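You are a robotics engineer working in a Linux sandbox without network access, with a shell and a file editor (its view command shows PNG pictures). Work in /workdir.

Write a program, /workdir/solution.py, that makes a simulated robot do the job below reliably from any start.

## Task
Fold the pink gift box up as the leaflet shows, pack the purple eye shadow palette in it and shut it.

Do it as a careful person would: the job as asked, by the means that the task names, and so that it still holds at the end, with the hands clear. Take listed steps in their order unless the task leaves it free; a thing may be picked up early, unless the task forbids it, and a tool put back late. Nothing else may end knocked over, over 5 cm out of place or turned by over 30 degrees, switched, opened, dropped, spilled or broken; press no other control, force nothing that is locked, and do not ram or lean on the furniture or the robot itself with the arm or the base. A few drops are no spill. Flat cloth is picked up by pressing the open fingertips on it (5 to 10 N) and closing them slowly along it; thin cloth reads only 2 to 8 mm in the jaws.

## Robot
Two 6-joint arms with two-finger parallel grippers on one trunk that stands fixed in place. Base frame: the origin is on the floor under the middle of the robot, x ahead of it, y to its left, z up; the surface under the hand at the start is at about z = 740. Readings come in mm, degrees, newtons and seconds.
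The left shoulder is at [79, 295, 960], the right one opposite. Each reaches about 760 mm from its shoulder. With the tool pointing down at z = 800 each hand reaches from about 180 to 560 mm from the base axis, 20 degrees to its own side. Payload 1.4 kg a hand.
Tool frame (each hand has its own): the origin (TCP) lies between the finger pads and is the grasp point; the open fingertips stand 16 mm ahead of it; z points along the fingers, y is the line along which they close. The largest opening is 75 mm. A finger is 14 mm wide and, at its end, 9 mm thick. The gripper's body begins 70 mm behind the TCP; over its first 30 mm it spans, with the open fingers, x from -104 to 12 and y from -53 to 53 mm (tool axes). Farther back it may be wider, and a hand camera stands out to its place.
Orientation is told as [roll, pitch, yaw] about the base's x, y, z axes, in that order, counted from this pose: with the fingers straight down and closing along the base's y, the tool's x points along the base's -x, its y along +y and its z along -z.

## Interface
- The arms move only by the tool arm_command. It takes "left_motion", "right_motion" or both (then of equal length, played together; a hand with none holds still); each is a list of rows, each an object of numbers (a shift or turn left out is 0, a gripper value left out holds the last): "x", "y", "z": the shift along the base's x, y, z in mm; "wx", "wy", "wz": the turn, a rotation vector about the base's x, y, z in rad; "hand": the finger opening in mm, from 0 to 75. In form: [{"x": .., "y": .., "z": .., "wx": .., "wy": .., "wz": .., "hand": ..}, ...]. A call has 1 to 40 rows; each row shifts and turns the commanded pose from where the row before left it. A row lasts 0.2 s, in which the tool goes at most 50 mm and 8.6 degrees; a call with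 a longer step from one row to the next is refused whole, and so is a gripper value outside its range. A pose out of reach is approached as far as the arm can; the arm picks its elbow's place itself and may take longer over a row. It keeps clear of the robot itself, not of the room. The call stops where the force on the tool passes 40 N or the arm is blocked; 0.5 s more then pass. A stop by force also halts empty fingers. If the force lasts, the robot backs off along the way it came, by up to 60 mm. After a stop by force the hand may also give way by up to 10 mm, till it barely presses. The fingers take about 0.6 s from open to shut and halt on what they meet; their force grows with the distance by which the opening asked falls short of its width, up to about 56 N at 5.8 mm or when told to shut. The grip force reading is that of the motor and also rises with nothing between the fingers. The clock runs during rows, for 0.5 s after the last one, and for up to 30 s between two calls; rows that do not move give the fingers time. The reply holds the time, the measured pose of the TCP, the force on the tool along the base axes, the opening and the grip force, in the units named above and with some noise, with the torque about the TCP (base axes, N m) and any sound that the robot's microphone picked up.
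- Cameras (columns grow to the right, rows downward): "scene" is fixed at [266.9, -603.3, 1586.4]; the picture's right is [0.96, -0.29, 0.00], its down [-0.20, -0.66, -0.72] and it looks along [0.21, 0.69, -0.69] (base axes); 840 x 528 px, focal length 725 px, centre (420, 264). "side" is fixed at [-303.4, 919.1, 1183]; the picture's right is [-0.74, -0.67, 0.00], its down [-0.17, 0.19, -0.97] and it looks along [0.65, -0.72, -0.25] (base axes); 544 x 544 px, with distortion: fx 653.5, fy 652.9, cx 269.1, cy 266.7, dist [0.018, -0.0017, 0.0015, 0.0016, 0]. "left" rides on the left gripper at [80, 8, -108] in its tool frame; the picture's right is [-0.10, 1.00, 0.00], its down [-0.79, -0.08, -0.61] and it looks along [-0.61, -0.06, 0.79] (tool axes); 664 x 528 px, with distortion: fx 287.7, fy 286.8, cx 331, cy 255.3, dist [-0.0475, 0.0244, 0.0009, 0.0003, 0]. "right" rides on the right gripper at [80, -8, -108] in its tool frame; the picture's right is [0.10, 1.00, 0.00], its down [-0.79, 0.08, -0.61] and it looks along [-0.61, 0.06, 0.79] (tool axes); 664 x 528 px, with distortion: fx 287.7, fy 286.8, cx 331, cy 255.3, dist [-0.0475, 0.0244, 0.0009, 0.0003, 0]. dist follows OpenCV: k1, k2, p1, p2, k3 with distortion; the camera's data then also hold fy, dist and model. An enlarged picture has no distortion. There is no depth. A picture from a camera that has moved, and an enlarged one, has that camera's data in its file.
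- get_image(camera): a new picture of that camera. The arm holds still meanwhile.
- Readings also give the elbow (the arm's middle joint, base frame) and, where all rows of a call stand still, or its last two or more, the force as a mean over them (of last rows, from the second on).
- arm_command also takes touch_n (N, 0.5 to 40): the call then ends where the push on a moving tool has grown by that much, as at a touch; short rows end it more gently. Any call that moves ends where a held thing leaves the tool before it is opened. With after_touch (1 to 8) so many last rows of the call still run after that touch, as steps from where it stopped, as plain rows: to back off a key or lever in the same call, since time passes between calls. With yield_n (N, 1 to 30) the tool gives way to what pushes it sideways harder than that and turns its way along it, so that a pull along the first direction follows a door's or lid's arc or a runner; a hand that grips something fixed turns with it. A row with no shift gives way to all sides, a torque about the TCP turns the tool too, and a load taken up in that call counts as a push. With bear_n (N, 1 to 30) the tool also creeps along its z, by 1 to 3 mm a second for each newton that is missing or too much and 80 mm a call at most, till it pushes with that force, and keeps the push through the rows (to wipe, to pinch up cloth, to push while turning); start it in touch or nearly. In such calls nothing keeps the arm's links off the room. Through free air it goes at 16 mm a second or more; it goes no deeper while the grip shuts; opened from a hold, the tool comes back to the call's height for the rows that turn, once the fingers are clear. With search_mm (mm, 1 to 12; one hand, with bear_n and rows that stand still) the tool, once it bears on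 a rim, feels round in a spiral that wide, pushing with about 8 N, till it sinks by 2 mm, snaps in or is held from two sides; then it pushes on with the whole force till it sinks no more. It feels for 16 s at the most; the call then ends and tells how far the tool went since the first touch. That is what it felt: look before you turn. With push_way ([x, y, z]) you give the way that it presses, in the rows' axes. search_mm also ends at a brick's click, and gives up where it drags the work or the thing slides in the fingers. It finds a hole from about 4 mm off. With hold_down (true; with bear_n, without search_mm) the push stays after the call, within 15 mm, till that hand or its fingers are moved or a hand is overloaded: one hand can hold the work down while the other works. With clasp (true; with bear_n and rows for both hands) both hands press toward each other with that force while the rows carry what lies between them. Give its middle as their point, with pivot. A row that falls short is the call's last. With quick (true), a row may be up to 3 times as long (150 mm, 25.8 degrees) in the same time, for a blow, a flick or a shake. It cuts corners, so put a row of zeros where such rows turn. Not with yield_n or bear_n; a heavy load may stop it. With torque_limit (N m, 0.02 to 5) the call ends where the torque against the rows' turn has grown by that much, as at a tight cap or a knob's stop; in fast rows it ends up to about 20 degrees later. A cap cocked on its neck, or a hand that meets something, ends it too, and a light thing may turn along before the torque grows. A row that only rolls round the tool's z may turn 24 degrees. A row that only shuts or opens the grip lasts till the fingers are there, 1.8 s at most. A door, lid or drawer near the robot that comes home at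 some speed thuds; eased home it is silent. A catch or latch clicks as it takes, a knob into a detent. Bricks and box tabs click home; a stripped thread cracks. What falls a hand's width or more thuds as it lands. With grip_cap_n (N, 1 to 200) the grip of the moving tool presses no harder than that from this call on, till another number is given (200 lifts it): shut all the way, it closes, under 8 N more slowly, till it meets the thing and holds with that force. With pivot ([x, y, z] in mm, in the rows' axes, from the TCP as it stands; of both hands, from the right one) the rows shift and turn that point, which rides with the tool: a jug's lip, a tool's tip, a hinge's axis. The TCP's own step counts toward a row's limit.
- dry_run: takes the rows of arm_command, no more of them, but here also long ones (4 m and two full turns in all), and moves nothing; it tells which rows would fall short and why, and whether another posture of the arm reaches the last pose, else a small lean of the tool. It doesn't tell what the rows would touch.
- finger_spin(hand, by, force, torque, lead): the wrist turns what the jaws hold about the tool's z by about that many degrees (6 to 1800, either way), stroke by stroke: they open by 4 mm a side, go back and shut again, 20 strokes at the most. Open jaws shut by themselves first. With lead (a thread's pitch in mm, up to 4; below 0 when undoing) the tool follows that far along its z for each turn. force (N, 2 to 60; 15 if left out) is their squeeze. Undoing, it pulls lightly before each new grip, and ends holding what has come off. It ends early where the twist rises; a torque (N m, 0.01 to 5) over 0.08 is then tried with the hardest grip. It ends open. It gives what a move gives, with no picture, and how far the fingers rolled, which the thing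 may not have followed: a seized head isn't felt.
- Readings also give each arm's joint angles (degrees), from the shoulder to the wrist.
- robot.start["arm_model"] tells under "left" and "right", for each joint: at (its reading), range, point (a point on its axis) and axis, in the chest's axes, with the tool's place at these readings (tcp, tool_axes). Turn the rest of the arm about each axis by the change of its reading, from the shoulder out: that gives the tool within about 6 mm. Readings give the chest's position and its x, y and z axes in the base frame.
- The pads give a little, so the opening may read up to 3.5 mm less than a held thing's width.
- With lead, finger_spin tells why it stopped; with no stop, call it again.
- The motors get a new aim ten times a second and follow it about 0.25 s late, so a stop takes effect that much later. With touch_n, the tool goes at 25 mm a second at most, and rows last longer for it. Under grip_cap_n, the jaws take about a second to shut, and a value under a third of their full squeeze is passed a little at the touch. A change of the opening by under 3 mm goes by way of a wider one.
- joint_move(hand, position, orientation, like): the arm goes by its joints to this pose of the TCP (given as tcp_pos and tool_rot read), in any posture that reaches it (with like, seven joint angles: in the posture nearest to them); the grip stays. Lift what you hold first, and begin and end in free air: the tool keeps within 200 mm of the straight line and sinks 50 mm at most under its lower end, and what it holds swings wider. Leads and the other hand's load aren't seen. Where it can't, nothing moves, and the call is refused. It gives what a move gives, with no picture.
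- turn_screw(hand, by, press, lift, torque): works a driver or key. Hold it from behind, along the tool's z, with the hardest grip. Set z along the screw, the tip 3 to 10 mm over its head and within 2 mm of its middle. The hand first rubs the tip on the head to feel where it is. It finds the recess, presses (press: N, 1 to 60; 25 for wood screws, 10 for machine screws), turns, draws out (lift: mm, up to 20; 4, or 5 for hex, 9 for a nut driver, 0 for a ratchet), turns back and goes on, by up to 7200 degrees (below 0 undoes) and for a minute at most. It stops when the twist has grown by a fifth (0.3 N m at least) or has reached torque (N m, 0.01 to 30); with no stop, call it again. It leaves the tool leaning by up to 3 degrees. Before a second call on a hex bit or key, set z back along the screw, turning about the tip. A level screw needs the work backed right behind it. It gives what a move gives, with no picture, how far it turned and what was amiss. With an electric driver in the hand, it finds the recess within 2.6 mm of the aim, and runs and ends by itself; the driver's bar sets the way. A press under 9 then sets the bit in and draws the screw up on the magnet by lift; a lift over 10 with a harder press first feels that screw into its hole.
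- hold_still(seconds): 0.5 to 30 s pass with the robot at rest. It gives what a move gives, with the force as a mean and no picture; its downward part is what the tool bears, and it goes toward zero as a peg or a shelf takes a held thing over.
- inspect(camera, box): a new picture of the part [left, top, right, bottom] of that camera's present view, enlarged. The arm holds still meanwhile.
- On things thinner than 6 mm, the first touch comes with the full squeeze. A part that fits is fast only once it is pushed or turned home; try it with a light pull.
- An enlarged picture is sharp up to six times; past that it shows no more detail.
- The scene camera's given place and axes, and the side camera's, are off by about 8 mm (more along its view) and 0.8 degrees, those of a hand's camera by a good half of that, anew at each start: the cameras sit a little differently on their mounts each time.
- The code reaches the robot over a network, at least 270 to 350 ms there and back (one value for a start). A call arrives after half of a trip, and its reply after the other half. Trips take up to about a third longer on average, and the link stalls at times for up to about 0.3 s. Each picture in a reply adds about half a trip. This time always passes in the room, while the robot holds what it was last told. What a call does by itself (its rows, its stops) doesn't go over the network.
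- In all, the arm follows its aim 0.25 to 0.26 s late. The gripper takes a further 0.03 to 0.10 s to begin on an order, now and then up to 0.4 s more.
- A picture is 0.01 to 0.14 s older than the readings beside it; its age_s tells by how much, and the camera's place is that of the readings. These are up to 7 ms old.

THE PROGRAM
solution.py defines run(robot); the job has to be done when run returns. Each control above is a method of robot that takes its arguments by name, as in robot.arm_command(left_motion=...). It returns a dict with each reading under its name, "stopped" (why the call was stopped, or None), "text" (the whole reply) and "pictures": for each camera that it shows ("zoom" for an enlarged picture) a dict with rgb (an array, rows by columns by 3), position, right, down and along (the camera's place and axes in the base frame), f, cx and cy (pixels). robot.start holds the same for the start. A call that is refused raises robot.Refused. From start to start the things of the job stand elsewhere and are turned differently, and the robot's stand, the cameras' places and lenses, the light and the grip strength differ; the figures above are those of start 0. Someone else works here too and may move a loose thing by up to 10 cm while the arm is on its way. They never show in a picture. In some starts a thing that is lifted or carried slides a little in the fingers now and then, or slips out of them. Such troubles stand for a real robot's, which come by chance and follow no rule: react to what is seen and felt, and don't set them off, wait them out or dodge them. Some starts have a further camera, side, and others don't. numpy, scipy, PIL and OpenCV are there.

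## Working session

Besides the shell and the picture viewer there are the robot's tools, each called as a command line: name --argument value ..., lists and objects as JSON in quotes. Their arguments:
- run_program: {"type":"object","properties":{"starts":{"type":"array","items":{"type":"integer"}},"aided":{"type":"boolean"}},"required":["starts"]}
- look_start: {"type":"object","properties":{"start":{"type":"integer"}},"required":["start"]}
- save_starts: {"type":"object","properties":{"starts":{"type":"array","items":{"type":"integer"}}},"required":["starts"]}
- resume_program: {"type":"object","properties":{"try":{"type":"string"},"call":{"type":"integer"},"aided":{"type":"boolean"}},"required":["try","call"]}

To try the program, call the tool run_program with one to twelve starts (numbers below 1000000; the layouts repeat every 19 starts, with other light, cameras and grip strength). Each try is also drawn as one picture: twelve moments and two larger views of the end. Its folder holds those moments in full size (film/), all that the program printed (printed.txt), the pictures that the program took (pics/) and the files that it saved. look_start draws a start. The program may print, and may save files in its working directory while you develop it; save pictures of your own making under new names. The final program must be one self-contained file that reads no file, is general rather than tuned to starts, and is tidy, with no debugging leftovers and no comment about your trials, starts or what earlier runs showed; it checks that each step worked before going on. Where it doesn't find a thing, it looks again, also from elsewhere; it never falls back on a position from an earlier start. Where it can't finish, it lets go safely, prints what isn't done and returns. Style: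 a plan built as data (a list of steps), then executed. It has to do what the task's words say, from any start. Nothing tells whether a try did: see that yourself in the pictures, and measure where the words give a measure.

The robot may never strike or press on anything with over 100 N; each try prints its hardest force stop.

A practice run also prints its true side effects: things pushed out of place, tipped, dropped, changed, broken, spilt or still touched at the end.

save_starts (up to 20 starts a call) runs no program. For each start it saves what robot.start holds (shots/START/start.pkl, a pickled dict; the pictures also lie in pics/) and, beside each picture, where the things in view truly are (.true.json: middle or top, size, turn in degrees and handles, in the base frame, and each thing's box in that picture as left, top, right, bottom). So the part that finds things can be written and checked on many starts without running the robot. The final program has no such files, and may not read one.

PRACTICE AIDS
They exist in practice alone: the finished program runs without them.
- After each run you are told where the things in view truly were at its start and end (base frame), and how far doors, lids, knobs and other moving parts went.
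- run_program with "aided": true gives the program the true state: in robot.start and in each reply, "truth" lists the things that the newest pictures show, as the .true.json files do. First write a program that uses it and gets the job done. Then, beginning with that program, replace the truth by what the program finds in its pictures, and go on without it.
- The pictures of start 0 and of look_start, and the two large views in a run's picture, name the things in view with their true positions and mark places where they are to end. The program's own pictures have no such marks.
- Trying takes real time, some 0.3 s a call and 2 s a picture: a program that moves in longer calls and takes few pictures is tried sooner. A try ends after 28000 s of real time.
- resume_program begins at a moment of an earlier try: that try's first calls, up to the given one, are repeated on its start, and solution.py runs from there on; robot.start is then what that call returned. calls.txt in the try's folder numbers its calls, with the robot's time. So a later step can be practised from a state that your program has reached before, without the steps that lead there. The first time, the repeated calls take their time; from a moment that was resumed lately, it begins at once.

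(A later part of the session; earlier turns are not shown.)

run_program --starts '[121,123,124,125,126,128,129,131]' --aided true

```text
start 121: the program ran to its end; ended at 1520 s after 548 calls; force stops 1, the hardest at 40 N; side effects: none; picture: runs/055_start121/film.png
truly, at the start (base frame, mm): pink gift box middle [373.0, 186.0, 741.0], turned -96.0 degrees; purple eye shadow palette middle [352.0, -36.0, 749.0], turned 166.0 degrees; pink gift box inside top [374.0, 186.0, 743.0], turned -96.0 degrees; pink gift box front wall middle [295.0, 194.0, 741.0], turned to -0.0 degrees (shut 90.0, open 0.0); pink gift box wall top middle [270.0, 197.0, 741.0], turned to -0.0 degrees (shut 90.0, open 0.0); pink gift box left front ear middle [303.0, 292.0, 741.0], turned to -0.0 degrees (shut 90.0, open 0.0); pink gift box left side middle [383.0, 284.0, 741.0], turned to -0.0 degrees (shut 90.0, open 0.0); pink gift box inner wall middle [246.0, 199.0, 741.0], turned to 0.0 degrees (shut 90.0, open 0.0); pink gift box right front ear middle [283.0, 97.0, 741.0], turned to -0.0 degrees (shut 90.0, open 0.0); pink gift box back wall middle [450.0, 178.0, 741.0], turned to -0.0 degrees (shut 90.0, open 0.0); pink gift box right side middle [362.0, 88.0, 741.0], turned to -0.0 degrees (shut 90.0, open 0.0); pink gift box left back ear middle [460.0, 276.0, 741.0], turned to 0.0 degrees (shut 90.0, open 0.0); pink gift box right back ear middle [440.0, 81.0, 741.0], turned to 0.0 degrees (shut 90.0, open 0.0); pink gift box lid middle [523.0, 171.0, 741.0], turned to -0.0 degrees (shut 90.0, open 0.0); pink gift box left lid wing middle [535.0, 257.0, 741.0], turned to 0.0 degrees (shut 90.0, open 0.0); pink gift box right lid wing middle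 [516.0, 83.0, 741.0], turned to 0.0 degrees (shut 90.0, open 0.0)
truly, at the end (base frame, mm): pink gift box middle [380.0, 50.0, 741.0], turned -5.0 degrees; purple eye shadow palette middle [384.0, 43.0, 752.0], turned 179.0 degrees; pink gift box inside top [380.0, 52.0, 743.0], turned -5.0 degrees; pink gift box lid flap middle [393.0, 199.0, 867.0], turned to 55.5 degrees (shut 90.0, open 0.0); pink gift box left lid wing middle [319.0, 166.0, 824.0], turned to 94.1 degrees (shut 90.0, open 0.0); pink gift box lid middle [391.0, 170.0, 812.0], turned to 0.9 degrees (shut 90.0, open 0.0); folded lilac t-shirt middle [368.0, -285.0, 769.0], turned -89.0 degrees; pink gift box right lid wing middle [460.0, 154.0, 824.0], turned to 95.6 degrees (shut 90.0, open 0.0); folded lilac t-shirt middle [386.0, -279.0, 749.0], turned -91.0 degrees; pink gift box back wall middle [386.0, 121.0, 758.0], turned to 47.6 degrees (shut 90.0, open 0.0); pink gift box left back ear middle [333.0, 108.0, 763.0], turned to 90.0 degrees (shut 90.0, open 0.0); pink gift box right back ear middle [437.0, 99.0, 763.0], turned to 90.0 degrees (shut 90.0, open 0.0); pink gift box left side middle [304.0, 57.0, 763.0], turned to 89.1 degrees (shut 90.0, open 0.0); pink gift box wall top middle [376.0, -3.0, 785.0], turned to 89.9 degrees (shut 90.0, open 0.0); pink gift box front wall middle [375.0, -6.0, 763.0], turned to 89.3 degrees (shut 90.0, open 0.0); pink gift box left front ear middle [326.0, 1.0, 763.0], turned to 89.5 degrees (shut 90.0, open 0.0)
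truly, parts that move: pink gift box front wall turns from 90 (shut) to 0 (open) degrees: -0 at the start, -1.4 to 90.8 on the way, 89.3 at the end; pink gift box wall top turns from 90 (shut) to 0 (open) degrees: -0 at the start, -0.4 to 97 on the way, 89.9 at the end; pink gift box left front ear turns from 90 (shut) to 0 (open) degrees: -0 at the start, -8.2 to 133.5 on the way, 89.5 at the end; pink gift box left side turns from 90 (shut) to 0 (open) degrees: -0 at the start, -0 to 138.3 on the way, 89.1 at the end; pink gift box inner wall turns from 90 (shut) to 0 (open) degrees: 0 at the start, 0 to 109 on the way, 89.1 at the end; pink gift box right front ear turns from 90 (shut) to 0 (open) degrees: -0 at the start, -5.8 to 132.7 on the way, 89.5 at the end; pink gift box back wall turns from 90 (shut) to 0 (open) degrees: -0 at the start, -0.9 to 90.6 on the way, 47.6 at the end; pink gift box right side turns from 90 (shut) to 0 (open) degrees: -0 at the start, -0 to 137.2 on the way, 89.1 at the end
pack the palette: the fingers do not hold the palette
pack the palette: the palette is not where it was
pack the palette: the palette is not where it was
pack the palette: the palette is not where it was
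pack the palette: the palette is not where it was
pack the palette: the palette is not where it was
Stopped, because it did not work in 6 tries. Not done: pack the palette; shut the lid.

start 123: the program ran to its end; ended at 1631 s after 586 calls; force stops 3, the hardest at 40 N; side effects: gift palette was dropped, not set down; picture: runs/055_start123/film.png
truly, at the start (base frame, mm): pink gift box middle [454.0, 136.0, 741.0], turned -83.0 degrees; purple eye shadow palette middle [440.0, -57.0, 749.0], turned 33.0 degrees; pink gift box inside top [455.0, 136.0, 743.0], turned -83.0 degrees; pink gift box left front ear middle [362.0, 224.0, 741.0], turned to -0.0 degrees (shut 90.0, open 0.0); pink gift box inner wall middle [327.0, 121.0, 741.0], turned to 0.0 degrees (shut 90.0, open 0.0); pink gift box wall top middle [351.0, 124.0, 741.0], turned to -0.0 degrees (shut 90.0, open 0.0); pink gift box front wall middle [376.0, 127.0, 741.0], turned to -0.0 degrees (shut 90.0, open 0.0); pink gift box left side middle [442.0, 233.0, 741.0], turned to -0.0 degrees (shut 90.0, open 0.0); pink gift box left back ear middle [519.0, 242.0, 741.0], turned to 0.0 degrees (shut 90.0, open 0.0); pink gift box right front ear middle [385.0, 29.0, 741.0], turned to -0.0 degrees (shut 90.0, open 0.0); pink gift box back wall middle [531.0, 145.0, 741.0], turned to -0.0 degrees (shut 90.0, open 0.0); folded lilac t-shirt middle [469.0, -334.0, 769.0], turned -89.0 degrees; pink gift box right side middle [465.0, 38.0, 741.0], turned to -0.0 degrees (shut 90.0, open 0.0); folded lilac t-shirt middle [486.0, -329.0, 749.0], turned -91.0 degrees; pink gift box left lid wing middle [596.0, 241.0, 741.0], turned to 0.0 degrees (shut 90.0, open 0.0);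 pink gift box right back ear middle [542.0, 48.0, 741.0], turned to 0.0 degrees (shut 90.0, open 0.0)
truly, at the end (base frame, mm): pink gift box middle [362.0, 65.0, 741.0], turned -3.0 degrees; purple eye shadow palette middle [355.0, 47.0, 752.0], turned -3.0 degrees; pink gift box inside top [362.0, 67.0, 743.0], turned -3.0 degrees; pink gift box lid flap middle [370.0, 215.0, 866.0], turned to 56.8 degrees (shut 90.0, open 0.0); pink gift box left lid wing middle [296.0, 179.0, 824.0], turned to 91.5 degrees (shut 90.0, open 0.0); pink gift box lid middle [368.0, 185.0, 811.0], turned to 0.9 degrees (shut 90.0, open 0.0); pink gift box right lid wing middle [438.0, 171.0, 824.0], turned to 95.0 degrees (shut 90.0, open 0.0); folded lilac t-shirt middle [469.0, -334.0, 769.0], turned -89.0 degrees; pink gift box back wall middle [366.0, 136.0, 757.0], turned to 47.2 degrees (shut 90.0, open 0.0); pink gift box left back ear middle [312.0, 121.0, 763.0], turned to 90.3 degrees (shut 90.0, open 0.0); folded lilac t-shirt middle [486.0, -329.0, 749.0], turned -91.0 degrees; pink gift box right back ear middle [417.0, 115.0, 763.0], turned to 89.6 degrees (shut 90.0, open 0.0); pink gift box left side middle [285.0, 69.0, 763.0], turned to 89.0 degrees (shut 90.0, open 0.0); pink gift box wall top middle [359.0, 11.0, 785.0], turned to 89.1 degrees (shut 90.0, open 0.0); pink gift box front wall middle [359.0, 8.0, 763.0], turned to 89.3 degrees (shut 90.0, open 0.0); pink gift box right side middle [438.0, 61.0, 763.0], turned to 89.0 degrees (shut 90.0, open 0.0)
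truly, parts that move: pink gift box left front ear turns from 90 (shut) to 0 (open) degrees: -0 at the start, -7.3 to 133.5 on the way, 89.5 at the end; pink gift box inner wall turns from 90 (shut) to 0 (open) degrees: 0 at the start, 0 to 110.2 on the way, 89.9 at the end; pink gift box wall top turns from 90 (shut) to 0 (open) degrees: -0 at the start, -0.3 to 96.7 on the way, 89.1 at the end; pink gift box front wall turns from 90 (shut) to 0 (open) degrees: -0 at the start, -0.7 to 90.6 on the way, 89.3 at the end; pink gift box left side turns from 90 (shut) to 0 (open) degrees: -0 at the start, -0 to 137.9 on the way, 89 at the end; pink gift box left back ear turns from 90 (shut) to 0 (open) degrees: 0 at the start, -7.3 to 154.7 on the way, 90.3 at the end; pink gift box right front ear turns from 90 (shut) to 0 (open) degrees: -0 at the start, -5.2 to 133.4 on the way, 89.5 at the end; pink gift box back wall turns from 90 (shut) to 0 (open) degrees: -0 at the start, -0.6 to 90 on the way, 47.2 at the end
pack the palette: the fingers do not hold the palette
pack the palette: the palette is not where it was
pack the palette: the palette is not where it was
pack the palette: the palette is not where it was
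pack the palette: the palette is not where it was
pack the palette: the palette is not where it was
Stopped, because it did not work in 6 tries. Not done: pack the palette; shut the lid.

start 124: the program ran to its end; ended at 1574 s after 546 calls; force stops 0; side effects: none; picture: runs/055_start124/film.png
truly, at the start (base frame, mm): pink gift box middle [517.0, 168.0, 741.0], turned 160.0 degrees; purple eye shadow palette middle [613.0, -155.0, 749.0], turned -30.0 degrees; pink gift box inside top [517.0, 166.0, 743.0], turned 160.0 degrees; folded lilac t-shirt middle [519.0, -434.0, 769.0], turned -89.0 degrees; folded lilac t-shirt middle [536.0, -429.0, 749.0], turned -91.0 degrees; pink gift box right side middle [425.0, 201.0, 741.0], turned to -0.0 degrees (shut 90.0, open 0.0); pink gift box right back ear middle [399.0, 127.0, 741.0], turned to 0.0 degrees (shut 90.0, open 0.0); pink gift box right front ear middle [452.0, 276.0, 741.0], turned to -0.0 degrees (shut 90.0, open 0.0); pink gift box right lid wing middle [383.0, 52.0, 741.0], turned to 0.0 degrees (shut 90.0, open 0.0); pink gift box back wall middle [491.0, 94.0, 741.0], turned to -0.0 degrees (shut 90.0, open 0.0); pink gift box front wall middle [544.0, 241.0, 741.0], turned to -0.0 degrees (shut 90.0, open 0.0); pink gift box wall top middle [552.0, 265.0, 741.0], turned to -0.0 degrees (shut 90.0, open 0.0); pink gift box inner wall middle [560.0, 288.0, 741.0], turned to 0.0 degrees (shut 90.0, open 0.0); pink gift box lid middle [466.0, 25.0, 741.0], turned to -0.0 degrees (shut 90.0, open 0.0); pink gift box lid flap middle [444.0, -39.0, 741.0], turned to 0.0 degrees (shut 90.0, open 0.0); pink gift box left side middle [610.0, 135.0, 741.0], turned to -0.0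 degrees (shut 90.0, open 0.0)
truly, at the end (base frame, mm): pink gift box middle [378.0, 54.0, 741.0], turned -4.0 degrees; purple eye shadow palette middle [385.0, 68.0, 752.0], turned 178.0 degrees; pink gift box inside top [378.0, 56.0, 743.0], turned -4.0 degrees; pink gift box lid flap middle [389.0, 205.0, 866.0], turned to 55.6 degrees (shut 90.0, open 0.0); pink gift box left lid wing middle [316.0, 170.0, 823.0], turned to 97.3 degrees (shut 90.0, open 0.0); pink gift box lid middle [386.0, 175.0, 811.0], turned to 0.8 degrees (shut 90.0, open 0.0); pink gift box right lid wing middle [456.0, 160.0, 823.0], turned to 94.6 degrees (shut 90.0, open 0.0); pink gift box back wall middle [383.0, 125.0, 757.0], turned to 47.1 degrees (shut 90.0, open 0.0); pink gift box left back ear middle [329.0, 111.0, 763.0], turned to 90.2 degrees (shut 90.0, open 0.0); pink gift box right back ear middle [434.0, 104.0, 763.0], turned to 89.6 degrees (shut 90.0, open 0.0); pink gift box wall top middle [374.0, 1.0, 785.0], turned to 89.8 degrees (shut 90.0, open 0.0); folded lilac t-shirt middle [519.0, -434.0, 769.0], turned -89.0 degrees; pink gift box left side middle [301.0, 60.0, 763.0], turned to 89.1 degrees (shut 90.0, open 0.0); pink gift box front wall middle [374.0, -2.0, 763.0], turned to 89.3 degrees (shut 90.0, open 0.0); pink gift box left front ear middle [325.0, 4.0, 763.0], turned to 89.5 degrees (shut 90.0, open 0.0); pink gift box inner wall middle [374.0, 5.0, 763.0], turned to 89.3 degrees (shut 90.0, open 0.0)
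truly, parts that move: pink gift box right side turns from 90 (shut) to 0 (open) degrees: -0 at the start, -0 to 138 on the way, 89 at the end; pink gift box right back ear turns from 90 (shut) to 0 (open) degrees: 0 at the start, -7.6 to 152.1 on the way, 89.6 at the end; pink gift box right front ear turns from 90 (shut) to 0 (open) degrees: -0 at the start, -7.6 to 133.6 on the way, 89.5 at the end; pink gift box right lid wing turns from 90 (shut) to 0 (open) degrees: 0 at the start, 0 to 159 on the way, 94.6 at the end; pink gift box back wall turns from 90 (shut) to 0 (open) degrees: -0 at the start, -1.6 to 90.1 on the way, 47.1 at the end; pink gift box front wall turns from 90 (shut) to 0 (open) degrees: -0 at the start, -0.1 to 91.8 on the way, 89.3 at the end; pink gift box wall top turns from 90 (shut) to 0 (open) degrees: -0 at the start, -0.3 to 102.8 on the way, 89.8 at the end; pink gift box inner wall turns from 90 (shut) to 0 (open) degrees: 0 at the start, 0 to 110.2 on the way, 89.3 at the end
pack the palette: the fingers do not hold the palette
pack the palette: the palette is not where it was
pack the palette: the palette is not where it was
pack the palette: the palette is not where it was
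pack the palette: the palette is not where it was
pack the palette: the palette is not where it was
Stopped, because it did not work in 6 tries. Not done: pack the palette; shut the lid.

start 125: the program ran to its end; ended at 1558 s after 565 calls; force stops 5, the hardest at 40 N; side effects: gift palette was dropped, not set down; picture: runs/055_start125/film.png
truly, at the start (base frame, mm): pink gift box middle [536.0, 79.0, 741.0], turned 73.0 degrees; purple eye shadow palette middle [511.0, -124.0, 749.0], turned -180.0 degrees; pink gift box inside top [535.0, 80.0, 743.0], turned 73.0 degrees; folded lilac t-shirt middle [469.0, -384.0, 769.0], turned -89.0 degrees; pink gift box lid flap middle [327.0, 145.0, 741.0], turned to 0.0 degrees (shut 90.0, open 0.0); pink gift box lid middle [392.0, 125.0, 741.0], turned to -0.0 degrees (shut 90.0, open 0.0); folded lilac t-shirt middle [486.0, -379.0, 749.0], turned -91.0 degrees; pink gift box left lid wing middle [364.0, 42.0, 741.0], turned to 0.0 degrees (shut 90.0, open 0.0); pink gift box right lid wing middle [416.0, 209.0, 741.0], turned to 0.0 degrees (shut 90.0, open 0.0); pink gift box back wall middle [462.0, 103.0, 741.0], turned to -0.0 degrees (shut 90.0, open 0.0); pink gift box left back ear middle [433.0, 9.0, 741.0], turned to 0.0 degrees (shut 90.0, open 0.0); pink gift box right back ear middle [491.0, 196.0, 741.0], turned to 0.0 degrees (shut 90.0, open 0.0); pink gift box left side middle [507.0, -14.0, 741.0], turned to -0.0 degrees (shut 90.0, open 0.0); pink gift box right side middle [566.0, 173.0, 741.0], turned to -0.0 degrees (shut 90.0, open 0.0); pink gift box front wall middle [611.0, 56.0, 741.0], turned to -0.0 degrees (shut 90.0, open 0.0); pink gift box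 left front ear middle [584.0, -38.0, 741.0], turned to -0.0 degrees (shut 90.0, open 0.0)
truly, at the end (base frame, mm): pink gift box middle [374.0, 49.0, 741.0], turned -2.0 degrees; purple eye shadow palette middle [398.0, 37.0, 752.0], turned 176.0 degrees; pink gift box inside top [374.0, 51.0, 743.0], turned -2.0 degrees; pink gift box lid flap middle [378.0, 200.0, 866.0], turned to 57.4 degrees (shut 90.0, open 0.0); pink gift box left lid wing middle [305.0, 162.0, 823.0], turned to 92.2 degrees (shut 90.0, open 0.0); pink gift box lid middle [377.0, 170.0, 811.0], turned to 0.7 degrees (shut 90.0, open 0.0); pink gift box right lid wing middle [447.0, 158.0, 823.0], turned to 95.1 degrees (shut 90.0, open 0.0); folded lilac t-shirt middle [469.0, -384.0, 769.0], turned -89.0 degrees; pink gift box back wall middle [376.0, 120.0, 757.0], turned to 47.0 degrees (shut 90.0, open 0.0); pink gift box left back ear middle [323.0, 103.0, 763.0], turned to 90.4 degrees (shut 90.0, open 0.0); folded lilac t-shirt middle [486.0, -379.0, 749.0], turned -91.0 degrees; pink gift box right back ear middle [427.0, 101.0, 763.0], turned to 89.5 degrees (shut 90.0, open 0.0); pink gift box wall top middle [372.0, -5.0, 785.0], turned to 89.9 degrees (shut 90.0, open 0.0); pink gift box left side middle [297.0, 51.0, 763.0], turned to 89.1 degrees (shut 90.0, open 0.0); pink gift box front wall middle [372.0, -8.0, 763.0], turned to 89.3 degrees (shut 90.0, open 0.0); pink gift box left front ear middle [322.0, -3.0, 763.0], turned to 89.5 degrees (shut 90.0, open 0.0)
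truly, parts that move: pink gift box lid flap turns from 90 (shut) to 0 (open) degrees: 0 at the start, 0 to 109.2 on the way, 57.4 at the end; pink gift box lid turns from 90 (shut) to 0 (open) degrees: -0 at the start, -0.2 to 11.1 on the way, 0.7 at the end; pink gift box left lid wing turns from 90 (shut) to 0 (open) degrees: 0 at the start, 0 to 155.2 on the way, 92.2 at the end; pink gift box right lid wing turns from 90 (shut) to 0 (open) degrees: 0 at the start, 0 to 163.4 on the way, 95.1 at the end; pink gift box back wall turns from 90 (shut) to 0 (open) degrees: -0 at the start, -1 to 90.6 on the way, 47 at the end; pink gift box left back ear turns from 90 (shut) to 0 (open) degrees: 0 at the start, -6 to 154.5 on the way, 90.4 at the end; pink gift box right back ear turns from 90 (shut) to 0 (open) degrees: 0 at the start, -8.1 to 151.6 on the way, 89.5 at the end; pink gift box left side turns from 90 (shut) to 0 (open) degrees: -0 at the start, -0 to 137.3 on the way, 89.1 at the end
raise the front wall: a move was stopped
pack the palette: the fingers do not hold the palette
pack the palette: the palette is not where it was
pack the palette: the palette is not where it was
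pack the palette: the palette is not where it was
pack the palette: the palette is not where it was
pack the palette: the palette is not where it was
Stopped, because it did not work in 6 tries. Not done: pack the palette; shut the lid.

start 126: the program ran to its end; ended at 1548 s after 518 calls; force stops 1, the hardest at 40 N; side effects: gift palette was dropped, not set down; picture: runs/055_start126/film.png
truly, at the start (base frame, mm): pink gift box middle [532.0, 152.0, 741.0], turned 77.0 degrees; purple eye shadow palette middle [531.0, -70.0, 749.0], turned -16.0 degrees; pink gift box inside top [531.0, 152.0, 743.0], turned 77.0 degrees; pink gift box lid flap middle [318.0, 200.0, 741.0], turned to 0.0 degrees (shut 90.0, open 0.0); pink gift box lid middle [385.0, 185.0, 741.0], turned to -0.0 degrees (shut 90.0, open 0.0); pink gift box right lid wing middle [402.0, 271.0, 741.0], turned to 0.0 degrees (shut 90.0, open 0.0); pink gift box left lid wing middle [363.0, 100.0, 741.0], turned to 0.0 degrees (shut 90.0, open 0.0); pink gift box back wall middle [456.0, 169.0, 741.0], turned to -0.0 degrees (shut 90.0, open 0.0); pink gift box right back ear middle [478.0, 264.0, 741.0], turned to 0.0 degrees (shut 90.0, open 0.0); pink gift box left back ear middle [435.0, 73.0, 741.0], turned to 0.0 degrees (shut 90.0, open 0.0); folded lilac t-shirt middle [469.0, -334.0, 769.0], turned -89.0 degrees; pink gift box right side middle [554.0, 247.0, 741.0], turned to -0.0 degrees (shut 90.0, open 0.0); folded lilac t-shirt middle [486.0, -329.0, 749.0], turned -91.0 degrees; pink gift box left side middle [511.0, 56.0, 741.0], turned to -0.0 degrees (shut 90.0, open 0.0); pink gift box front wall middle [609.0, 134.0, 741.0], turned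 to -0.0 degrees (shut 90.0, open 0.0); pink gift box right front ear middle [632.0, 229.0, 741.0], turned to -0.0 degrees (shut 90.0, open 0.0)
truly, at the end (base frame, mm): pink gift box middle [371.0, 84.0, 780.0], turned -2.0 degrees; purple eye shadow palette middle [403.0, -62.0, 749.0], turned -3.0 degrees; pink gift box inside top [371.0, 87.0, 780.0], turned -2.0 degrees; pink gift box lid flap middle [376.0, 281.0, 756.0], turned to 56.3 degrees (shut 90.0, open 0.0); pink gift box left lid wing middle [303.0, 225.0, 757.0], turned to 92.9 degrees (shut 90.0, open 0.0); pink gift box lid middle [374.0, 221.0, 742.0], turned to -0.2 degrees (shut 90.0, open 0.0); pink gift box right lid wing middle [446.0, 221.0, 757.0], turned to 91.9 degrees (shut 90.0, open 0.0); pink gift box wall top middle [370.0, 74.0, 848.0], turned to 89.7 degrees (shut 90.0, open 0.0); folded lilac t-shirt middle [469.0, -334.0, 769.0], turned -89.0 degrees; pink gift box left back ear middle [320.0, 139.0, 760.0], turned to 90.4 degrees (shut 90.0, open 0.0); pink gift box left side middle [294.0, 101.0, 796.0], turned to 89.2 degrees (shut 90.0, open 0.0); pink gift box left front ear middle [320.0, 61.0, 832.0], turned to 89.5 degrees (shut 90.0, open 0.0); pink gift box back wall middle [372.0, 148.0, 742.0], turned to 42.8 degrees (shut 90.0, open 0.0); folded lilac t-shirt middle [486.0, -329.0, 749.0], turned -91.0 degrees; pink gift box inner wall middle [370.0, 63.0, 830.0], turned to 89.4 degrees (shut 90.0, open 0.0); pink gift box right back ear middle [424.0, 137.0, 760.0], turned to 89.3 degrees (shut 90.0, open 0.0)
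truly, parts that move: pink gift box lid flap turns from 90 (shut) to 0 (open) degrees: 0 at the start, 0 to 115.1 on the way, 56.3 at the end; pink gift box lid turns from 90 (shut) to 0 (open) degrees: -0 at the start, -0.2 to 11 on the way, -0.2 at the end; pink gift box right lid wing turns from 90 (shut) to 0 (open) degrees: 0 at the start, 0 to 154.5 on the way, 91.9 at the end; pink gift box left lid wing turns from 90 (shut) to 0 (open) degrees: 0 at the start, 0 to 156.3 on the way, 92.9 at the end; pink gift box back wall turns from 90 (shut) to 0 (open) degrees: -0 at the start, -1.6 to 90.6 on the way, 42.8 at the end; pink gift box right back ear turns from 90 (shut) to 0 (open) degrees: 0 at the start, -8.4 to 151.9 on the way, 89.3 at the end; pink gift box left back ear turns from 90 (shut) to 0 (open) degrees: 0 at the start, -7.3 to 154.6 on the way, 90.4 at the end; pink gift box right side turns from 90 (shut) to 0 (open) degrees: -0 at the start, -0 to 138.4 on the way, 89.2 at the end
pack the palette: the fingers do not hold the palette
pack the palette: the fingers do not hold the palette
pack the palette: the palette is out of reach
pack the palette: the palette is out of reach
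pack the palette: the palette is out of reach
pack the palette: the palette is out of reach
Stopped, because it did not work in 6 tries. Not done: pack the palette; shut the lid.

start 128: the program ran to its end; ended at 1563 s after 581 calls; force stops 2, the hardest at 40 N; side effects: gift palette was dropped, not set down; picture: runs/055_start128/film.png
truly, at the start (base frame, mm): pink gift box middle [420.0, 82.0, 741.0], turned -128.0 degrees; purple eye shadow palette middle [325.0, -142.0, 749.0], turned 160.0 degrees; pink gift box inside top [421.0, 81.0, 743.0], turned -128.0 degrees; pink gift box inner wall middle [319.0, 160.0, 741.0], turned to 0.0 degrees (shut 90.0, open 0.0); pink gift box wall top middle [338.0, 145.0, 741.0], turned to -0.0 degrees (shut 90.0, open 0.0); pink gift box right side middle [360.0, 4.0, 741.0], turned to -0.0 degrees (shut 90.0, open 0.0); pink gift box front wall middle [358.0, 130.0, 741.0], turned to -0.0 degrees (shut 90.0, open 0.0); pink gift box right back ear middle [421.0, -43.0, 741.0], turned to 0.0 degrees (shut 90.0, open 0.0); pink gift box right front ear middle [296.0, 54.0, 741.0], turned to -0.0 degrees (shut 90.0, open 0.0); pink gift box left front ear middle [416.0, 209.0, 741.0], turned to -0.0 degrees (shut 90.0, open 0.0); pink gift box right lid wing middle [488.0, -81.0, 741.0], turned to 0.0 degrees (shut 90.0, open 0.0); pink gift box left side middle [480.0, 160.0, 741.0], turned to -0.0 degrees (shut 90.0, open 0.0); pink gift box back wall middle [482.0, 34.0, 741.0], turned to -0.0 degrees (shut 90.0, open 0.0); pink gift box lid middle [539.0, -10.0, 741.0], turned to -0.0 degrees (shut 90.0, open 0.0); pink gift box left back ear middle [541.0, 112.0, 741.0], turned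 to 0.0 degrees (shut 90.0, open 0.0); folded lilac t-shirt middle [419.0, -384.0, 769.0], turned -89.0 degrees
truly, at the end (base frame, mm): pink gift box middle [379.0, 45.0, 741.0], turned -3.0 degrees; purple eye shadow palette middle [384.0, 32.0, 752.0], turned 176.0 degrees; pink gift box inside top [379.0, 46.0, 743.0], turned -3.0 degrees; pink gift box lid flap middle [387.0, 196.0, 866.0], turned to 54.2 degrees (shut 90.0, open 0.0); pink gift box left lid wing middle [312.0, 159.0, 824.0], turned to 89.4 degrees (shut 90.0, open 0.0); pink gift box lid middle [385.0, 165.0, 812.0], turned to 0.8 degrees (shut 90.0, open 0.0); pink gift box right lid wing middle [456.0, 151.0, 824.0], turned to 91.7 degrees (shut 90.0, open 0.0); folded lilac t-shirt middle [419.0, -384.0, 769.0], turned -89.0 degrees; folded lilac t-shirt middle [436.0, -379.0, 749.0], turned -91.0 degrees; pink gift box back wall middle [383.0, 116.0, 757.0], turned to 47.3 degrees (shut 90.0, open 0.0); pink gift box left back ear middle [329.0, 100.0, 763.0], turned to 90.3 degrees (shut 90.0, open 0.0); pink gift box right back ear middle [434.0, 95.0, 763.0], turned to 89.8 degrees (shut 90.0, open 0.0); pink gift box wall top middle [376.0, -9.0, 785.0], turned to 89.5 degrees (shut 90.0, open 0.0); pink gift box left side middle [302.0, 49.0, 763.0], turned to 89.1 degrees (shut 90.0, open 0.0); pink gift box left front ear middle [327.0, -6.0, 763.0], turned to 89.5 degrees (shut 90.0, open 0.0); pink gift box front wall middle [376.0, -12.0, 763.0], turned to 89.3 degrees (shut 90.0, open 0.0)
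truly, parts that move: pink gift box inner wall turns from 90 (shut) to 0 (open) degrees: 0 at the start, 0 to 110.4 on the way, 89.5 at the end; pink gift box wall top turns from 90 (shut) to 0 (open) degrees: -0 at the start, -0 to 98 on the way, 89.5 at the end; pink gift box right side turns from 90 (shut) to 0 (open) degrees: -0 at the start, -0 to 137.4 on the way, 89 at the end; pink gift box front wall turns from 90 (shut) to 0 (open) degrees: -0 at the start, -2 to 91.3 on the way, 89.3 at the end; pink gift box right back ear turns from 90 (shut) to 0 (open) degrees: 0 at the start, -6.2 to 152 on the way, 89.8 at the end; pink gift box right front ear turns from 90 (shut) to 0 (open) degrees: -0 at the start, -6.3 to 132.9 on the way, 89.5 at the end; pink gift box left front ear turns from 90 (shut) to 0 (open) degrees: -0 at the start, -5 to 132.5 on the way, 89.5 at the end; pink gift box right lid wing turns from 90 (shut) to 0 (open) degrees: 0 at the start, 0 to 154.3 on the way, 91.7 at the end
pack the palette: the fingers do not hold the palette
pack the palette: the palette is not where it was
pack the palette: the palette is not where it was
pack the palette: the palette is not where it was
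pack the palette: the palette is not where it was
pack the palette: the palette is not where it was
Stopped, because it did not work in 6 tries. Not done: pack the palette; shut the lid.

start 129: the program ran to its end; ended at 1425 s after 498 calls; force stops 2, the hardest at 40 N; side effects: none; picture: runs/055_start129/film.png
truly, at the start (base frame, mm): pink gift box middle [429.0, 185.0, 741.0], turned 82.0 degrees; purple eye shadow palette middle [258.0, -57.0, 749.0], turned 150.0 degrees; pink gift box inside top [427.0, 186.0, 743.0], turned 82.0 degrees; pink gift box right back ear middle [366.0, 293.0, 741.0], turned to 0.0 degrees (shut 90.0, open 0.0); pink gift box right side middle [443.0, 283.0, 741.0], turned to -0.0 degrees (shut 90.0, open 0.0); pink gift box right lid wing middle [289.0, 294.0, 741.0], turned to 0.0 degrees (shut 90.0, open 0.0); pink gift box back wall middle [352.0, 196.0, 741.0], turned to -0.0 degrees (shut 90.0, open 0.0); pink gift box left back ear middle [339.0, 99.0, 741.0], turned to 0.0 degrees (shut 90.0, open 0.0); pink gift box left lid wing middle [265.0, 120.0, 741.0], turned to 0.0 degrees (shut 90.0, open 0.0); pink gift box lid middle [279.0, 207.0, 741.0], turned to -0.0 degrees (shut 90.0, open 0.0); pink gift box right front ear middle [522.0, 271.0, 741.0], turned to -0.0 degrees (shut 90.0, open 0.0); pink gift box left side middle [415.0, 88.0, 741.0], turned to -0.0 degrees (shut 90.0, open 0.0); pink gift box front wall middle [507.0, 174.0, 741.0], turned to -0.0 degrees (shut 90.0, open 0.0); pink gift box lid flap middle [212.0, 216.0, 741.0], turned to 0.0 degrees (shut 90.0, open 0.0); pink gift box wall top middle [531.0, 171.0, 741.0], turned to -0.0 degrees (shut 90.0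, open 0.0); pink gift box inner wall middle [556.0, 168.0, 741.0], turned to 0.0 degrees (shut 90.0, open 0.0)
truly, at the end (base frame, mm): pink gift box middle [379.0, 52.0, 741.0], turned -3.0 degrees; purple eye shadow palette middle [599.0, -148.0, 749.0], turned 100.0 degrees; pink gift box inside top [379.0, 54.0, 743.0], turned -3.0 degrees; pink gift box lid flap middle [387.0, 202.0, 866.0], turned to 56.1 degrees (shut 90.0, open 0.0); pink gift box left lid wing middle [313.0, 166.0, 824.0], turned to 91.8 degrees (shut 90.0, open 0.0); pink gift box lid middle [385.0, 172.0, 812.0], turned to 0.9 degrees (shut 90.0, open 0.0); folded lilac t-shirt middle [369.0, -334.0, 769.0], turned -89.0 degrees; pink gift box right lid wing middle [455.0, 159.0, 824.0], turned to 95.3 degrees (shut 90.0, open 0.0); folded lilac t-shirt middle [386.0, -329.0, 749.0], turned -91.0 degrees; pink gift box back wall middle [382.0, 123.0, 757.0], turned to 47.2 degrees (shut 90.0, open 0.0); pink gift box left back ear middle [329.0, 108.0, 763.0], turned to 90.6 degrees (shut 90.0, open 0.0); pink gift box right back ear middle [434.0, 103.0, 763.0], turned to 89.5 degrees (shut 90.0, open 0.0); pink gift box wall top middle [376.0, -1.0, 785.0], turned to 89.9 degrees (shut 90.0, open 0.0); pink gift box left side middle [302.0, 56.0, 763.0], turned to 89.1 degrees (shut 90.0, open 0.0); pink gift box front wall middle [375.0, -5.0, 763.0], turned to 89.3 degrees (shut 90.0, open 0.0); pink gift box left front ear middle [326.0, 2.0, 763.0], turned to 89.5 degrees (shut 90.0, open 0.0)
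truly, parts that move: pink gift box right back ear turns from 90 (shut) to 0 (open) degrees: 0 at the start, -6.8 to 152.4 on the way, 89.5 at the end; pink gift box right side turns from 90 (shut) to 0 (open) degrees: -0 at the start, -0 to 137.7 on the way, 89.1 at the end; pink gift box right lid wing turns from 90 (shut) to 0 (open) degrees: 0 at the start, 0 to 160.3 on the way, 95.3 at the end; pink gift box back wall turns from 90 (shut) to 0 (open) degrees: -0 at the start, -0.9 to 89.8 on the way, 47.2 at the end; pink gift box left back ear turns from 90 (shut) to 0 (open) degrees: 0 at the start, -6.7 to 154.8 on the way, 90.6 at the end; pink gift box left lid wing turns from 90 (shut) to 0 (open) degrees: 0 at the start, 0 to 154.6 on the way, 91.8 at the end; pink gift box lid turns from 90 (shut) to 0 (open) degrees: -0 at the start, -0.2 to 11.1 on the way, 0.9 at the end; pink gift box right front ear turns from 90 (shut) to 0 (open) degrees: -0 at the start, -6.9 to 133 on the way, 89.5 at the end
fold the first side up: a move was stopped
pack the palette: the palette is out of reach
pack the palette: the palette is out of reach
pack the palette: the palette is out of reach
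pack the palette: the palette is out of reach
pack the palette: the palette is out of reach
pack the palette: the palette is out of reach
Stopped, because it did not work in 6 tries. Not done: pack the palette; shut the lid.

start 131: the program ran to its end; ended at 1456 s after 500 calls; force stops 1, the hardest at 40 N; side effects: none; picture: runs/055_start131/film.png
truly, at the start (base frame, mm): pink gift box middle [513.0, 175.0, 741.0], turned -70.0 degrees; purple eye shadow palette middle [409.0, -126.0, 749.0], turned -148.0 degrees; pink gift box inside top [515.0, 176.0, 743.0], turned -70.0 degrees; folded lilac t-shirt middle [519.0, -384.0, 769.0], turned -89.0 degrees; pink gift box left front ear middle [404.0, 240.0, 741.0], turned to -0.0 degrees (shut 90.0, open 0.0); folded lilac t-shirt middle [536.0, -379.0, 749.0], turned -91.0 degrees; pink gift box inner wall middle [393.0, 132.0, 741.0], turned to 0.0 degrees (shut 90.0, open 0.0); pink gift box wall top middle [416.0, 140.0, 741.0], turned to -0.0 degrees (shut 90.0, open 0.0); pink gift box front wall middle [439.0, 149.0, 741.0], turned to -0.0 degrees (shut 90.0, open 0.0); pink gift box left side middle [480.0, 268.0, 741.0], turned to -0.0 degrees (shut 90.0, open 0.0); pink gift box right front ear middle [470.0, 56.0, 741.0], turned to -0.0 degrees (shut 90.0, open 0.0); pink gift box left back ear middle [553.0, 293.0, 741.0], turned to 0.0 degrees (shut 90.0, open 0.0); pink gift box back wall middle [587.0, 202.0, 741.0], turned to -0.0 degrees (shut 90.0, open 0.0); pink gift box right side middle [546.0, 83.0, 741.0], turned to -0.0 degrees (shut 90.0, open 0.0); pink gift box left lid wing middle [628.0, 309.0, 741.0], turned to 0.0 degrees (shut 90.0, open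 0.0); pink gift box right back ear middle [619.0, 109.0, 741.0], turned to 0.0 degrees (shut 90.0, open 0.0)
truly, at the end (base frame, mm): pink gift box middle [384.0, 49.0, 741.0], turned 0.0 degrees; purple eye shadow palette middle [382.0, 50.0, 752.0], turned -179.0 degrees; pink gift box inside top [384.0, 51.0, 743.0], turned 0.0 degrees; pink gift box back wall middle [384.0, 107.0, 763.0], turned to 87.2 degrees (shut 90.0, open 0.0); pink gift box left back ear middle [332.0, 102.0, 763.0], turned to 89.4 degrees (shut 90.0, open 0.0); folded lilac t-shirt middle [519.0, -384.0, 769.0], turned -89.0 degrees; pink gift box right back ear middle [436.0, 102.0, 763.0], turned to 89.4 degrees (shut 90.0, open 0.0); pink gift box wall top middle [384.0, -5.0, 785.0], turned to 88.9 degrees (shut 90.0, open 0.0); folded lilac t-shirt middle [536.0, -379.0, 749.0], turned -91.0 degrees; pink gift box lid middle [384.0, 56.0, 783.0], turned to 94.5 degrees (shut 90.0, open 0.0); pink gift box front wall middle [384.0, -8.0, 763.0], turned to 89.3 degrees (shut 90.0, open 0.0); pink gift box left front ear middle [335.0, -5.0, 763.0], turned to 89.5 degrees (shut 90.0, open 0.0); pink gift box left lid wing middle [314.0, 54.0, 767.0], turned to 95.0 degrees (shut 90.0, open 0.0); pink gift box inner wall middle [384.0, -1.0, 763.0], turned to 90.2 degrees (shut 90.0, open 0.0); pink gift box lid flap middle [384.0, 4.0, 764.0], turned to 85.0 degrees (shut 90.0, open 0.0); pink gift box left side middle [308.0, 49.0, 763.0], turned to 89.5 degrees (shut 90.0, open 0.0)
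truly, parts that move: pink gift box left front ear turns from 90 (shut) to 0 (open) degrees: -0 at the start, -8 to 134.2 on the way, 89.5 at the end; pink gift box inner wall turns from 90 (shut) to 0 (open) degrees: 0 at the start, 0 to 109.5 on the way, 90.2 at the end; pink gift box wall top turns from 90 (shut) to 0 (open) degrees: -0 at the start, -0.3 to 101 on the way, 88.9 at the end; pink gift box front wall turns from 90 (shut) to 0 (open) degrees: -0 at the start, -0.9 to 89.9 on the way, 89.3 at the end; pink gift box left side turns from 90 (shut) to 0 (open) degrees: -0 at the start, -0 to 138.2 on the way, 89.5 at the end; pink gift box right front ear turns from 90 (shut) to 0 (open) degrees: -0 at the start, -3.1 to 133.1 on the way, 89.5 at the end; pink gift box left back ear turns from 90 (shut) to 0 (open) degrees: 0 at the start, -8 to 154.8 on the way, 89.4 at the end; pink gift box back wall turns from 90 (shut) to 0 (open) degrees: -0 at the start, -0.8 to 90.6 on the way, 87.2 at the end
The box is folded, the palette is in it and the lid is shut.
```

```bash
cd /workdir; for s in 129 126; do grep -h "PAL\|palette\|grip\|down\| park\|LEFT\|DROP" runs/055_start$s/say.txt | cut -c1-130 | head -24; done; grep -A12 "step pack" runs/055_start126/say.txt | grep "FIT\|NOTE" | head -5 | cut -c1-200;  grep -h "DROP\|LEFT" runs/055_*/say.txt; grep -A9 "step shut" runs/055_start131/say.txt | cut -c1-190 | sed 's/  */ /g; s/\. / /g; s/\.\]/]/g'
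```

```text
   PAL [256. -54. 144.] true [255. -56. 149.] 749.0
76 step put the palette aside
76 park [540. -80. 100.] 34.42536955602566
80 palette [ 2. -4.  5.]
   82 grip [1. 2. 1.] tilt -0 F [-0.  0.  1.] w 53.2 g 23 
   87 down [-1. -3.  4.] tilt -0 F [-0. -0. -2.] w 53.2 g 23 
   LEFT 90 [538. -82. 100.] true [537. -79.  99.] 749.0
   PAL [538. -72. 103.] true [537. -79.  99.] 749.0
   PAL [539. -74.  99.] true [537. -79.  99.] 749.0
473 step pack the palette
477 palette [ 51.  -77.    8.5]
477 TROUBLE the palette is out of reach
   PAL [ 598. -146.  102.] true [ 594. -151.   99.] 749.0
483 step pack the palette
483 TROUBLE the palette is out of reach
   PAL [ 598. -146.  102.] true [ 594. -151.   99.] 749.0
486 step pack the palette
486 TROUBLE the palette is out of reach
   PAL [ 598. -146.  102.] true [ 594. -151.   99.] 749.0
489 step pack the palette
489 TROUBLE the palette is out of reach
   PAL [ 598. -146.  102.] true [ 594. -151.   99.] 749.0
492 step pack the palette
492 TROUBLE the palette is out of reach
   PAL [540. -64. 162.] true [539. -70. -16.] 749.0
   PAL [542. -64. 161.] true [539. -70. -16.] 749.0
468 step pack the palette
472 palette [-1. -6.  3.]
   477 grip [2. 3. 3.] tilt -19 F [0. 0. 1.] w 53.3 g 23 
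DROP (15, -68, 20) -> [ 38. -98.   2.] 749.0
481 TROUBLE the fingers do not hold the palette
   PAL [412. -46.  -4.] true [410. -49.  -2.] 749.0
487 step pack the palette
491 palette [ 2. -3.  3.]
   496 grip [ 0.  3. 19.] tilt -1 F [ 0.  0. -7.] w 0.0 g 14 
496 TROUBLE the fingers do not hold the palette
   PAL [415. -58.  -5.] true [411. -62.  -3.] 749.0
506 step pack the palette
506 TROUBLE the palette is out of reach
   PAL [415. -56.  -5.] true [411. -62.  -3.] 749.0
509 step pack the palette
509 TROUBLE the palette is out of reach
   PAL [415. -56.  -5.] true [411. -62.  -3.] 749.0
512 step pack the palette
512 TROUBLE the palette is out of reach
   PAL [415. -56.  -5.] true [411. -62.  -3.] 749.0
515 step pack the palette
515 TROUBLE the palette is out of reach
   FIT 486 t=1434 q 0.95 [382.  51.  -4.] err [2.7 0.5 0.3] 
   FIT 501 t=1464 q 0.80 [384. 133.  -2.] err [ 5.4 49.3 -0.3] top 6/90, inner 15/89, back -6/43
   FIT 508 t=1464 q 0.88 [381. 200. 179.] err [   2.6  116.  -179.3] front 45/89, flap 103/56, sideL 99/89
   FIT 511 t=1464 q 0.91 [384. 200. 178.] err [   4.8  116.6 -179.9] front 46/89, inner 96/89, back 26/43, lid 17/-0, flap 95/56, fearR 61/90, wingR 81/92, sideL 103/89, fearL 20/90, bearL 79/90, wing
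   FIT 514 t=1464 q 0.91 [384. 201. 178.] err [  4.9 117.5 179.9] front 47/89, top 82/90, back 24/43, lid 20/-0, flap 93/56, fearR 67/90, wingR 82/92, sideL 103/89, fearL 69/90, bearL 75/90, wingL 77/
   LEFT 93 [561. -38.  38.] true [ 555.  -43. -141.] 749.0
DROP (5, -7, 4) -> [   5.   -7. -176.] 752.0
   LEFT 107 [532. -77.  60.] true [526. -83.  60.] 749.0
DROP (0, -19, 0) -> [ -6. -18.  -0.] 752.0
   LEFT 93 [ 569. -162.  118.] true [ 569. -159.  -62.] 749.0
DROP (10, -42, 10) -> [   6.   14. -178.] 752.0
DROP (38, -10, 0) -> [ 24. -11. 178.] 752.0
DROP (15, -68, 20) -> [ 38. -98.   2.] 749.0
   LEFT 110 [ 509. -117.   61.] true [ 505. -123. -121.] 749.0
DROP (20, -25, 15) -> [  6. -13. 179.] 752.0
   LEFT 90 [538. -82. 100.] true [537. -79.  99.] 749.0
   LEFT 107 [ 442. -172.   -0.] true [ 439. -170.  180.] 749.0
   LEFT 478 None true [374.  48. 179.] 752.0
482 step shut the lid
 485 stop l [107 -1 48] t45 F[0 0 1] r [-117 -3 5] t-46 F[ 1 -1 -16] back=47.1 lid=0.8 flap=55.6 slid [-2 0] z 741.0 pal [-2 1]
 486 lower l [-31 -0 58] t26 F[-2 0 -8] r [-118 -4 5] t-46 F[ 2 -1 -17] back=90.6 lid=63.4 flap=55.6 slid [-2 0] z 741.0 pal [-2 1]
 488 ready l [-30 -0 58] t26 F[-2 0 -8] r [-126 -1 86] t-24 F[ 1 -0 -1] back=90.6 lid=63.5 flap=55.6 slid [-3 0] z 741.0 pal [-2 2]
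 489 tuck l [-30 1 59] t27 F[-7 -0 -6] r [-93 -2 65] t-26 F[ 8 -0 -3] back=90.6 lid=63.1 flap=140.0 slid [-3 0] z 741.0 pal [-2 1]
 490 sink l [-33 1 53] t15 F[-7 -0 -9] r [-99 -3 45] t-26 F[ 8 0 -2] back=90.5 lid=74.3 flap=130.1 slid [-3 0] z 741.0 pal [-2 1]
 491 in l [-33 -1 49] t9 F[-1 0 -9] r [-117 -1 69] t-24 F[-0 0 -0] back=90.6 lid=80.9 flap=96.7 slid [-6 0] z 741.0 pal [-2 1]
 494 held l [-31 -2 43] t-1 F[ 1 0 -15] r [-163 1 80] t-25 F[-0 0 -0] back=87.2 lid=94.6 flap=84.9 slid [-5 0] z 741.0 pal [-2 1]
 FIT 500 t=1454 q 0.96 [377 45 -1] err [0.3 0.8 0.1] back 89/87, lid 93/94, flap 55/85
```

```bash
cd /workdir; cat vdata2.py; sed -n 1,60p vis.py | grep -n "class View" ; sed -n '/^class View/,/^def /p' vis.py | head -60
```

```text
"""looks recorded by dev.Watch (run 047 on)"""
from dev import *
def load(name): return pickle.load(open('/workdir/runs/%s/looks.pkl'%name,'rb'))
def unpack(p):
    jpg,f,c,pose=p
    return View(dict(rgb=cv2.imdecode(jpg,1),f=f[0],fy=f[1],cx=c[0],cy=c[1],right=pose[:3,0],down=pose[:3,1],along=pose[:3,2],position=pose[:3,3]))
def save(rgbs,cols=2,path='/tmp/m.png',w=640):
    ims=[cv2.resize(np.uint8(i if i.ndim==3 else np.dstack([i]*3)),(w,int(w*.8))) for i in rgbs]; ims+=[ims[0]*0]*(-len(ims)%cols)
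    cv2.imwrite(path,np.vstack([np.hstack(ims[i:i+cols]) for i in range(0,len(ims),cols)])[...,::-1])
class View:
    """A picture with its camera's pose and the layers that tell card, table and palette apart."""
    COARSE = 3

    def __init__(self, picture):
        self.f, self.c = vec(picture["f"], picture.get("fy", picture["f"])), vec(picture["cx"], picture["cy"])
        self.rgb = picture["rgb"]
        if "dist" in picture:
            K = np.array([(self.f[0], 0, self.c[0]), (0, self.f[1], self.c[1]), (0, 0, 1)])
            self.rgb = cv2.undistort(self.rgb, K, vec(*picture["dist"]))
        u, _, v = np.linalg.svd(np.array([picture["right"], picture["down"], picture["along"]], float).T)
        self.pose = shift(*picture["position"])
        self.pose[:3, :3] = u @ v
        smooth = cv2.GaussianBlur(np.float32(self.rgb), (0, 0), 0.7)
        red, green, blue = np.moveaxis(np.log(smooth + 6), -1, 0)
        self.magenta, self.warmth, self.peak = red + blue - 2 * green, red - blue, smooth.max(2)
        self.light = (red + green + blue) / 3
        pink = np.clip((self.magenta - 0.14) / 0.2, -1, 1)
        sure = np.maximum(ramp(self.peak, 45, 70), ramp(self.magenta, 0.25, 0.35)) * ramp(self.warmth, 0.02, 0.1)
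        self.pink = pink * np.where(pink > 0, sure, ramp(self.peak, 60, 85))
        table = (self.pink <= np.percentile(self.pink, 20) + 0.1)
        self.table_magenta, self.table_light = np.median(self.magenta[table]), np.percentile(self.light[table], 70)
        over = self.magenta - self.table_magenta
        card = ramp(over, 0.28, 0.4) * sure - ramp(over, 0.2, 0.08) * ramp(self.peak, 40, 65)
        h, w = np.array(pink.shape) // self.COARSE
        self.card, small = (cv2.resize(np.float32(layer[:h * self.COARSE, :w * self.COARSE]), (w, h), interpolation=cv2.INTER_AREA)
                            for layer in (card, self.light))
        self.shade = small - self.table_light + 2.7
        self.steps = [np.clip(step / 0.25, -1, 1) for step in (small[2:] - small[:-2], small[:, 2:] - small[:, :-2])]

    def project(self, P):
        return self.c + self.f * P[..., :2] / np.maximum(P[..., 2:3], 1)

    def rays(self, uv):
        return np.c_[(uv - self.c) / self.f, np.ones(len(uv))]

    def shades(self, F):
        """How light each panel's visible face should be; F holds their poses in the camera's frame."""
        normals = F[:, :3, 2] * -np.sign((F[:, :3, 2] * F[:, :3, 3]).sum(1))[:, None]
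        return normals @ self.pose[:3, :3].T @ LIGHT

    def likeness(self, panels):
        """How well a coarse drawing of panels that stand so, with their pale cut edges, agrees with the picture."""
        solid = inv(self.pose) @ panels
        F = faces(solid)
        P = np.concatenate([CORNERS @ T.transpose(0, 2, 1) for T in (F, solid, solid @ shift(z=CARD))], 1)
        uv = (self.project(P) + 0.5) / self.COARSE - 0.5
        low = np.clip(uv.min((0, 1)) - 2, 0, np.array(self.card.shape[::-1]) - 4).astype(int)
        high = np.clip(uv.max((0, 1)) + 3, low + 4, self.card.shape[::-1]).astype(int)
        corners, shades = np.int32((uv - low) * 16), self.shades(F) + 2
        lying = (panels[:, 2] * CENTRES).sum(1) < TABLE + 4
        distance = np.linalg.norm((F[:, :3] @ CENTRES[:, :, None])[..., 0], axis=1)
        drawing = np.zeros((high - low)[::-1], np.float32)
        for i in np.argsort(-distance - 1000 * lying):
            if not lying[i] and NAMES[i].startswith(("wing", "flap", "side")):
                cv2.fillConvexPoly(drawing, cv2.convexHull(corners[i, 7:]), -1, shift=4)
            cv2.fillConvexPoly(drawing, corners[i, :7], float(shades[i]), shift=4)
        part = np.s_[low[1]:high[1], low[0]:high[0]]
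        drawn = drawing > 0
        card, off = self.card[part][drawn], np.abs(self.shade[part][drawn] - drawing[drawn])
```

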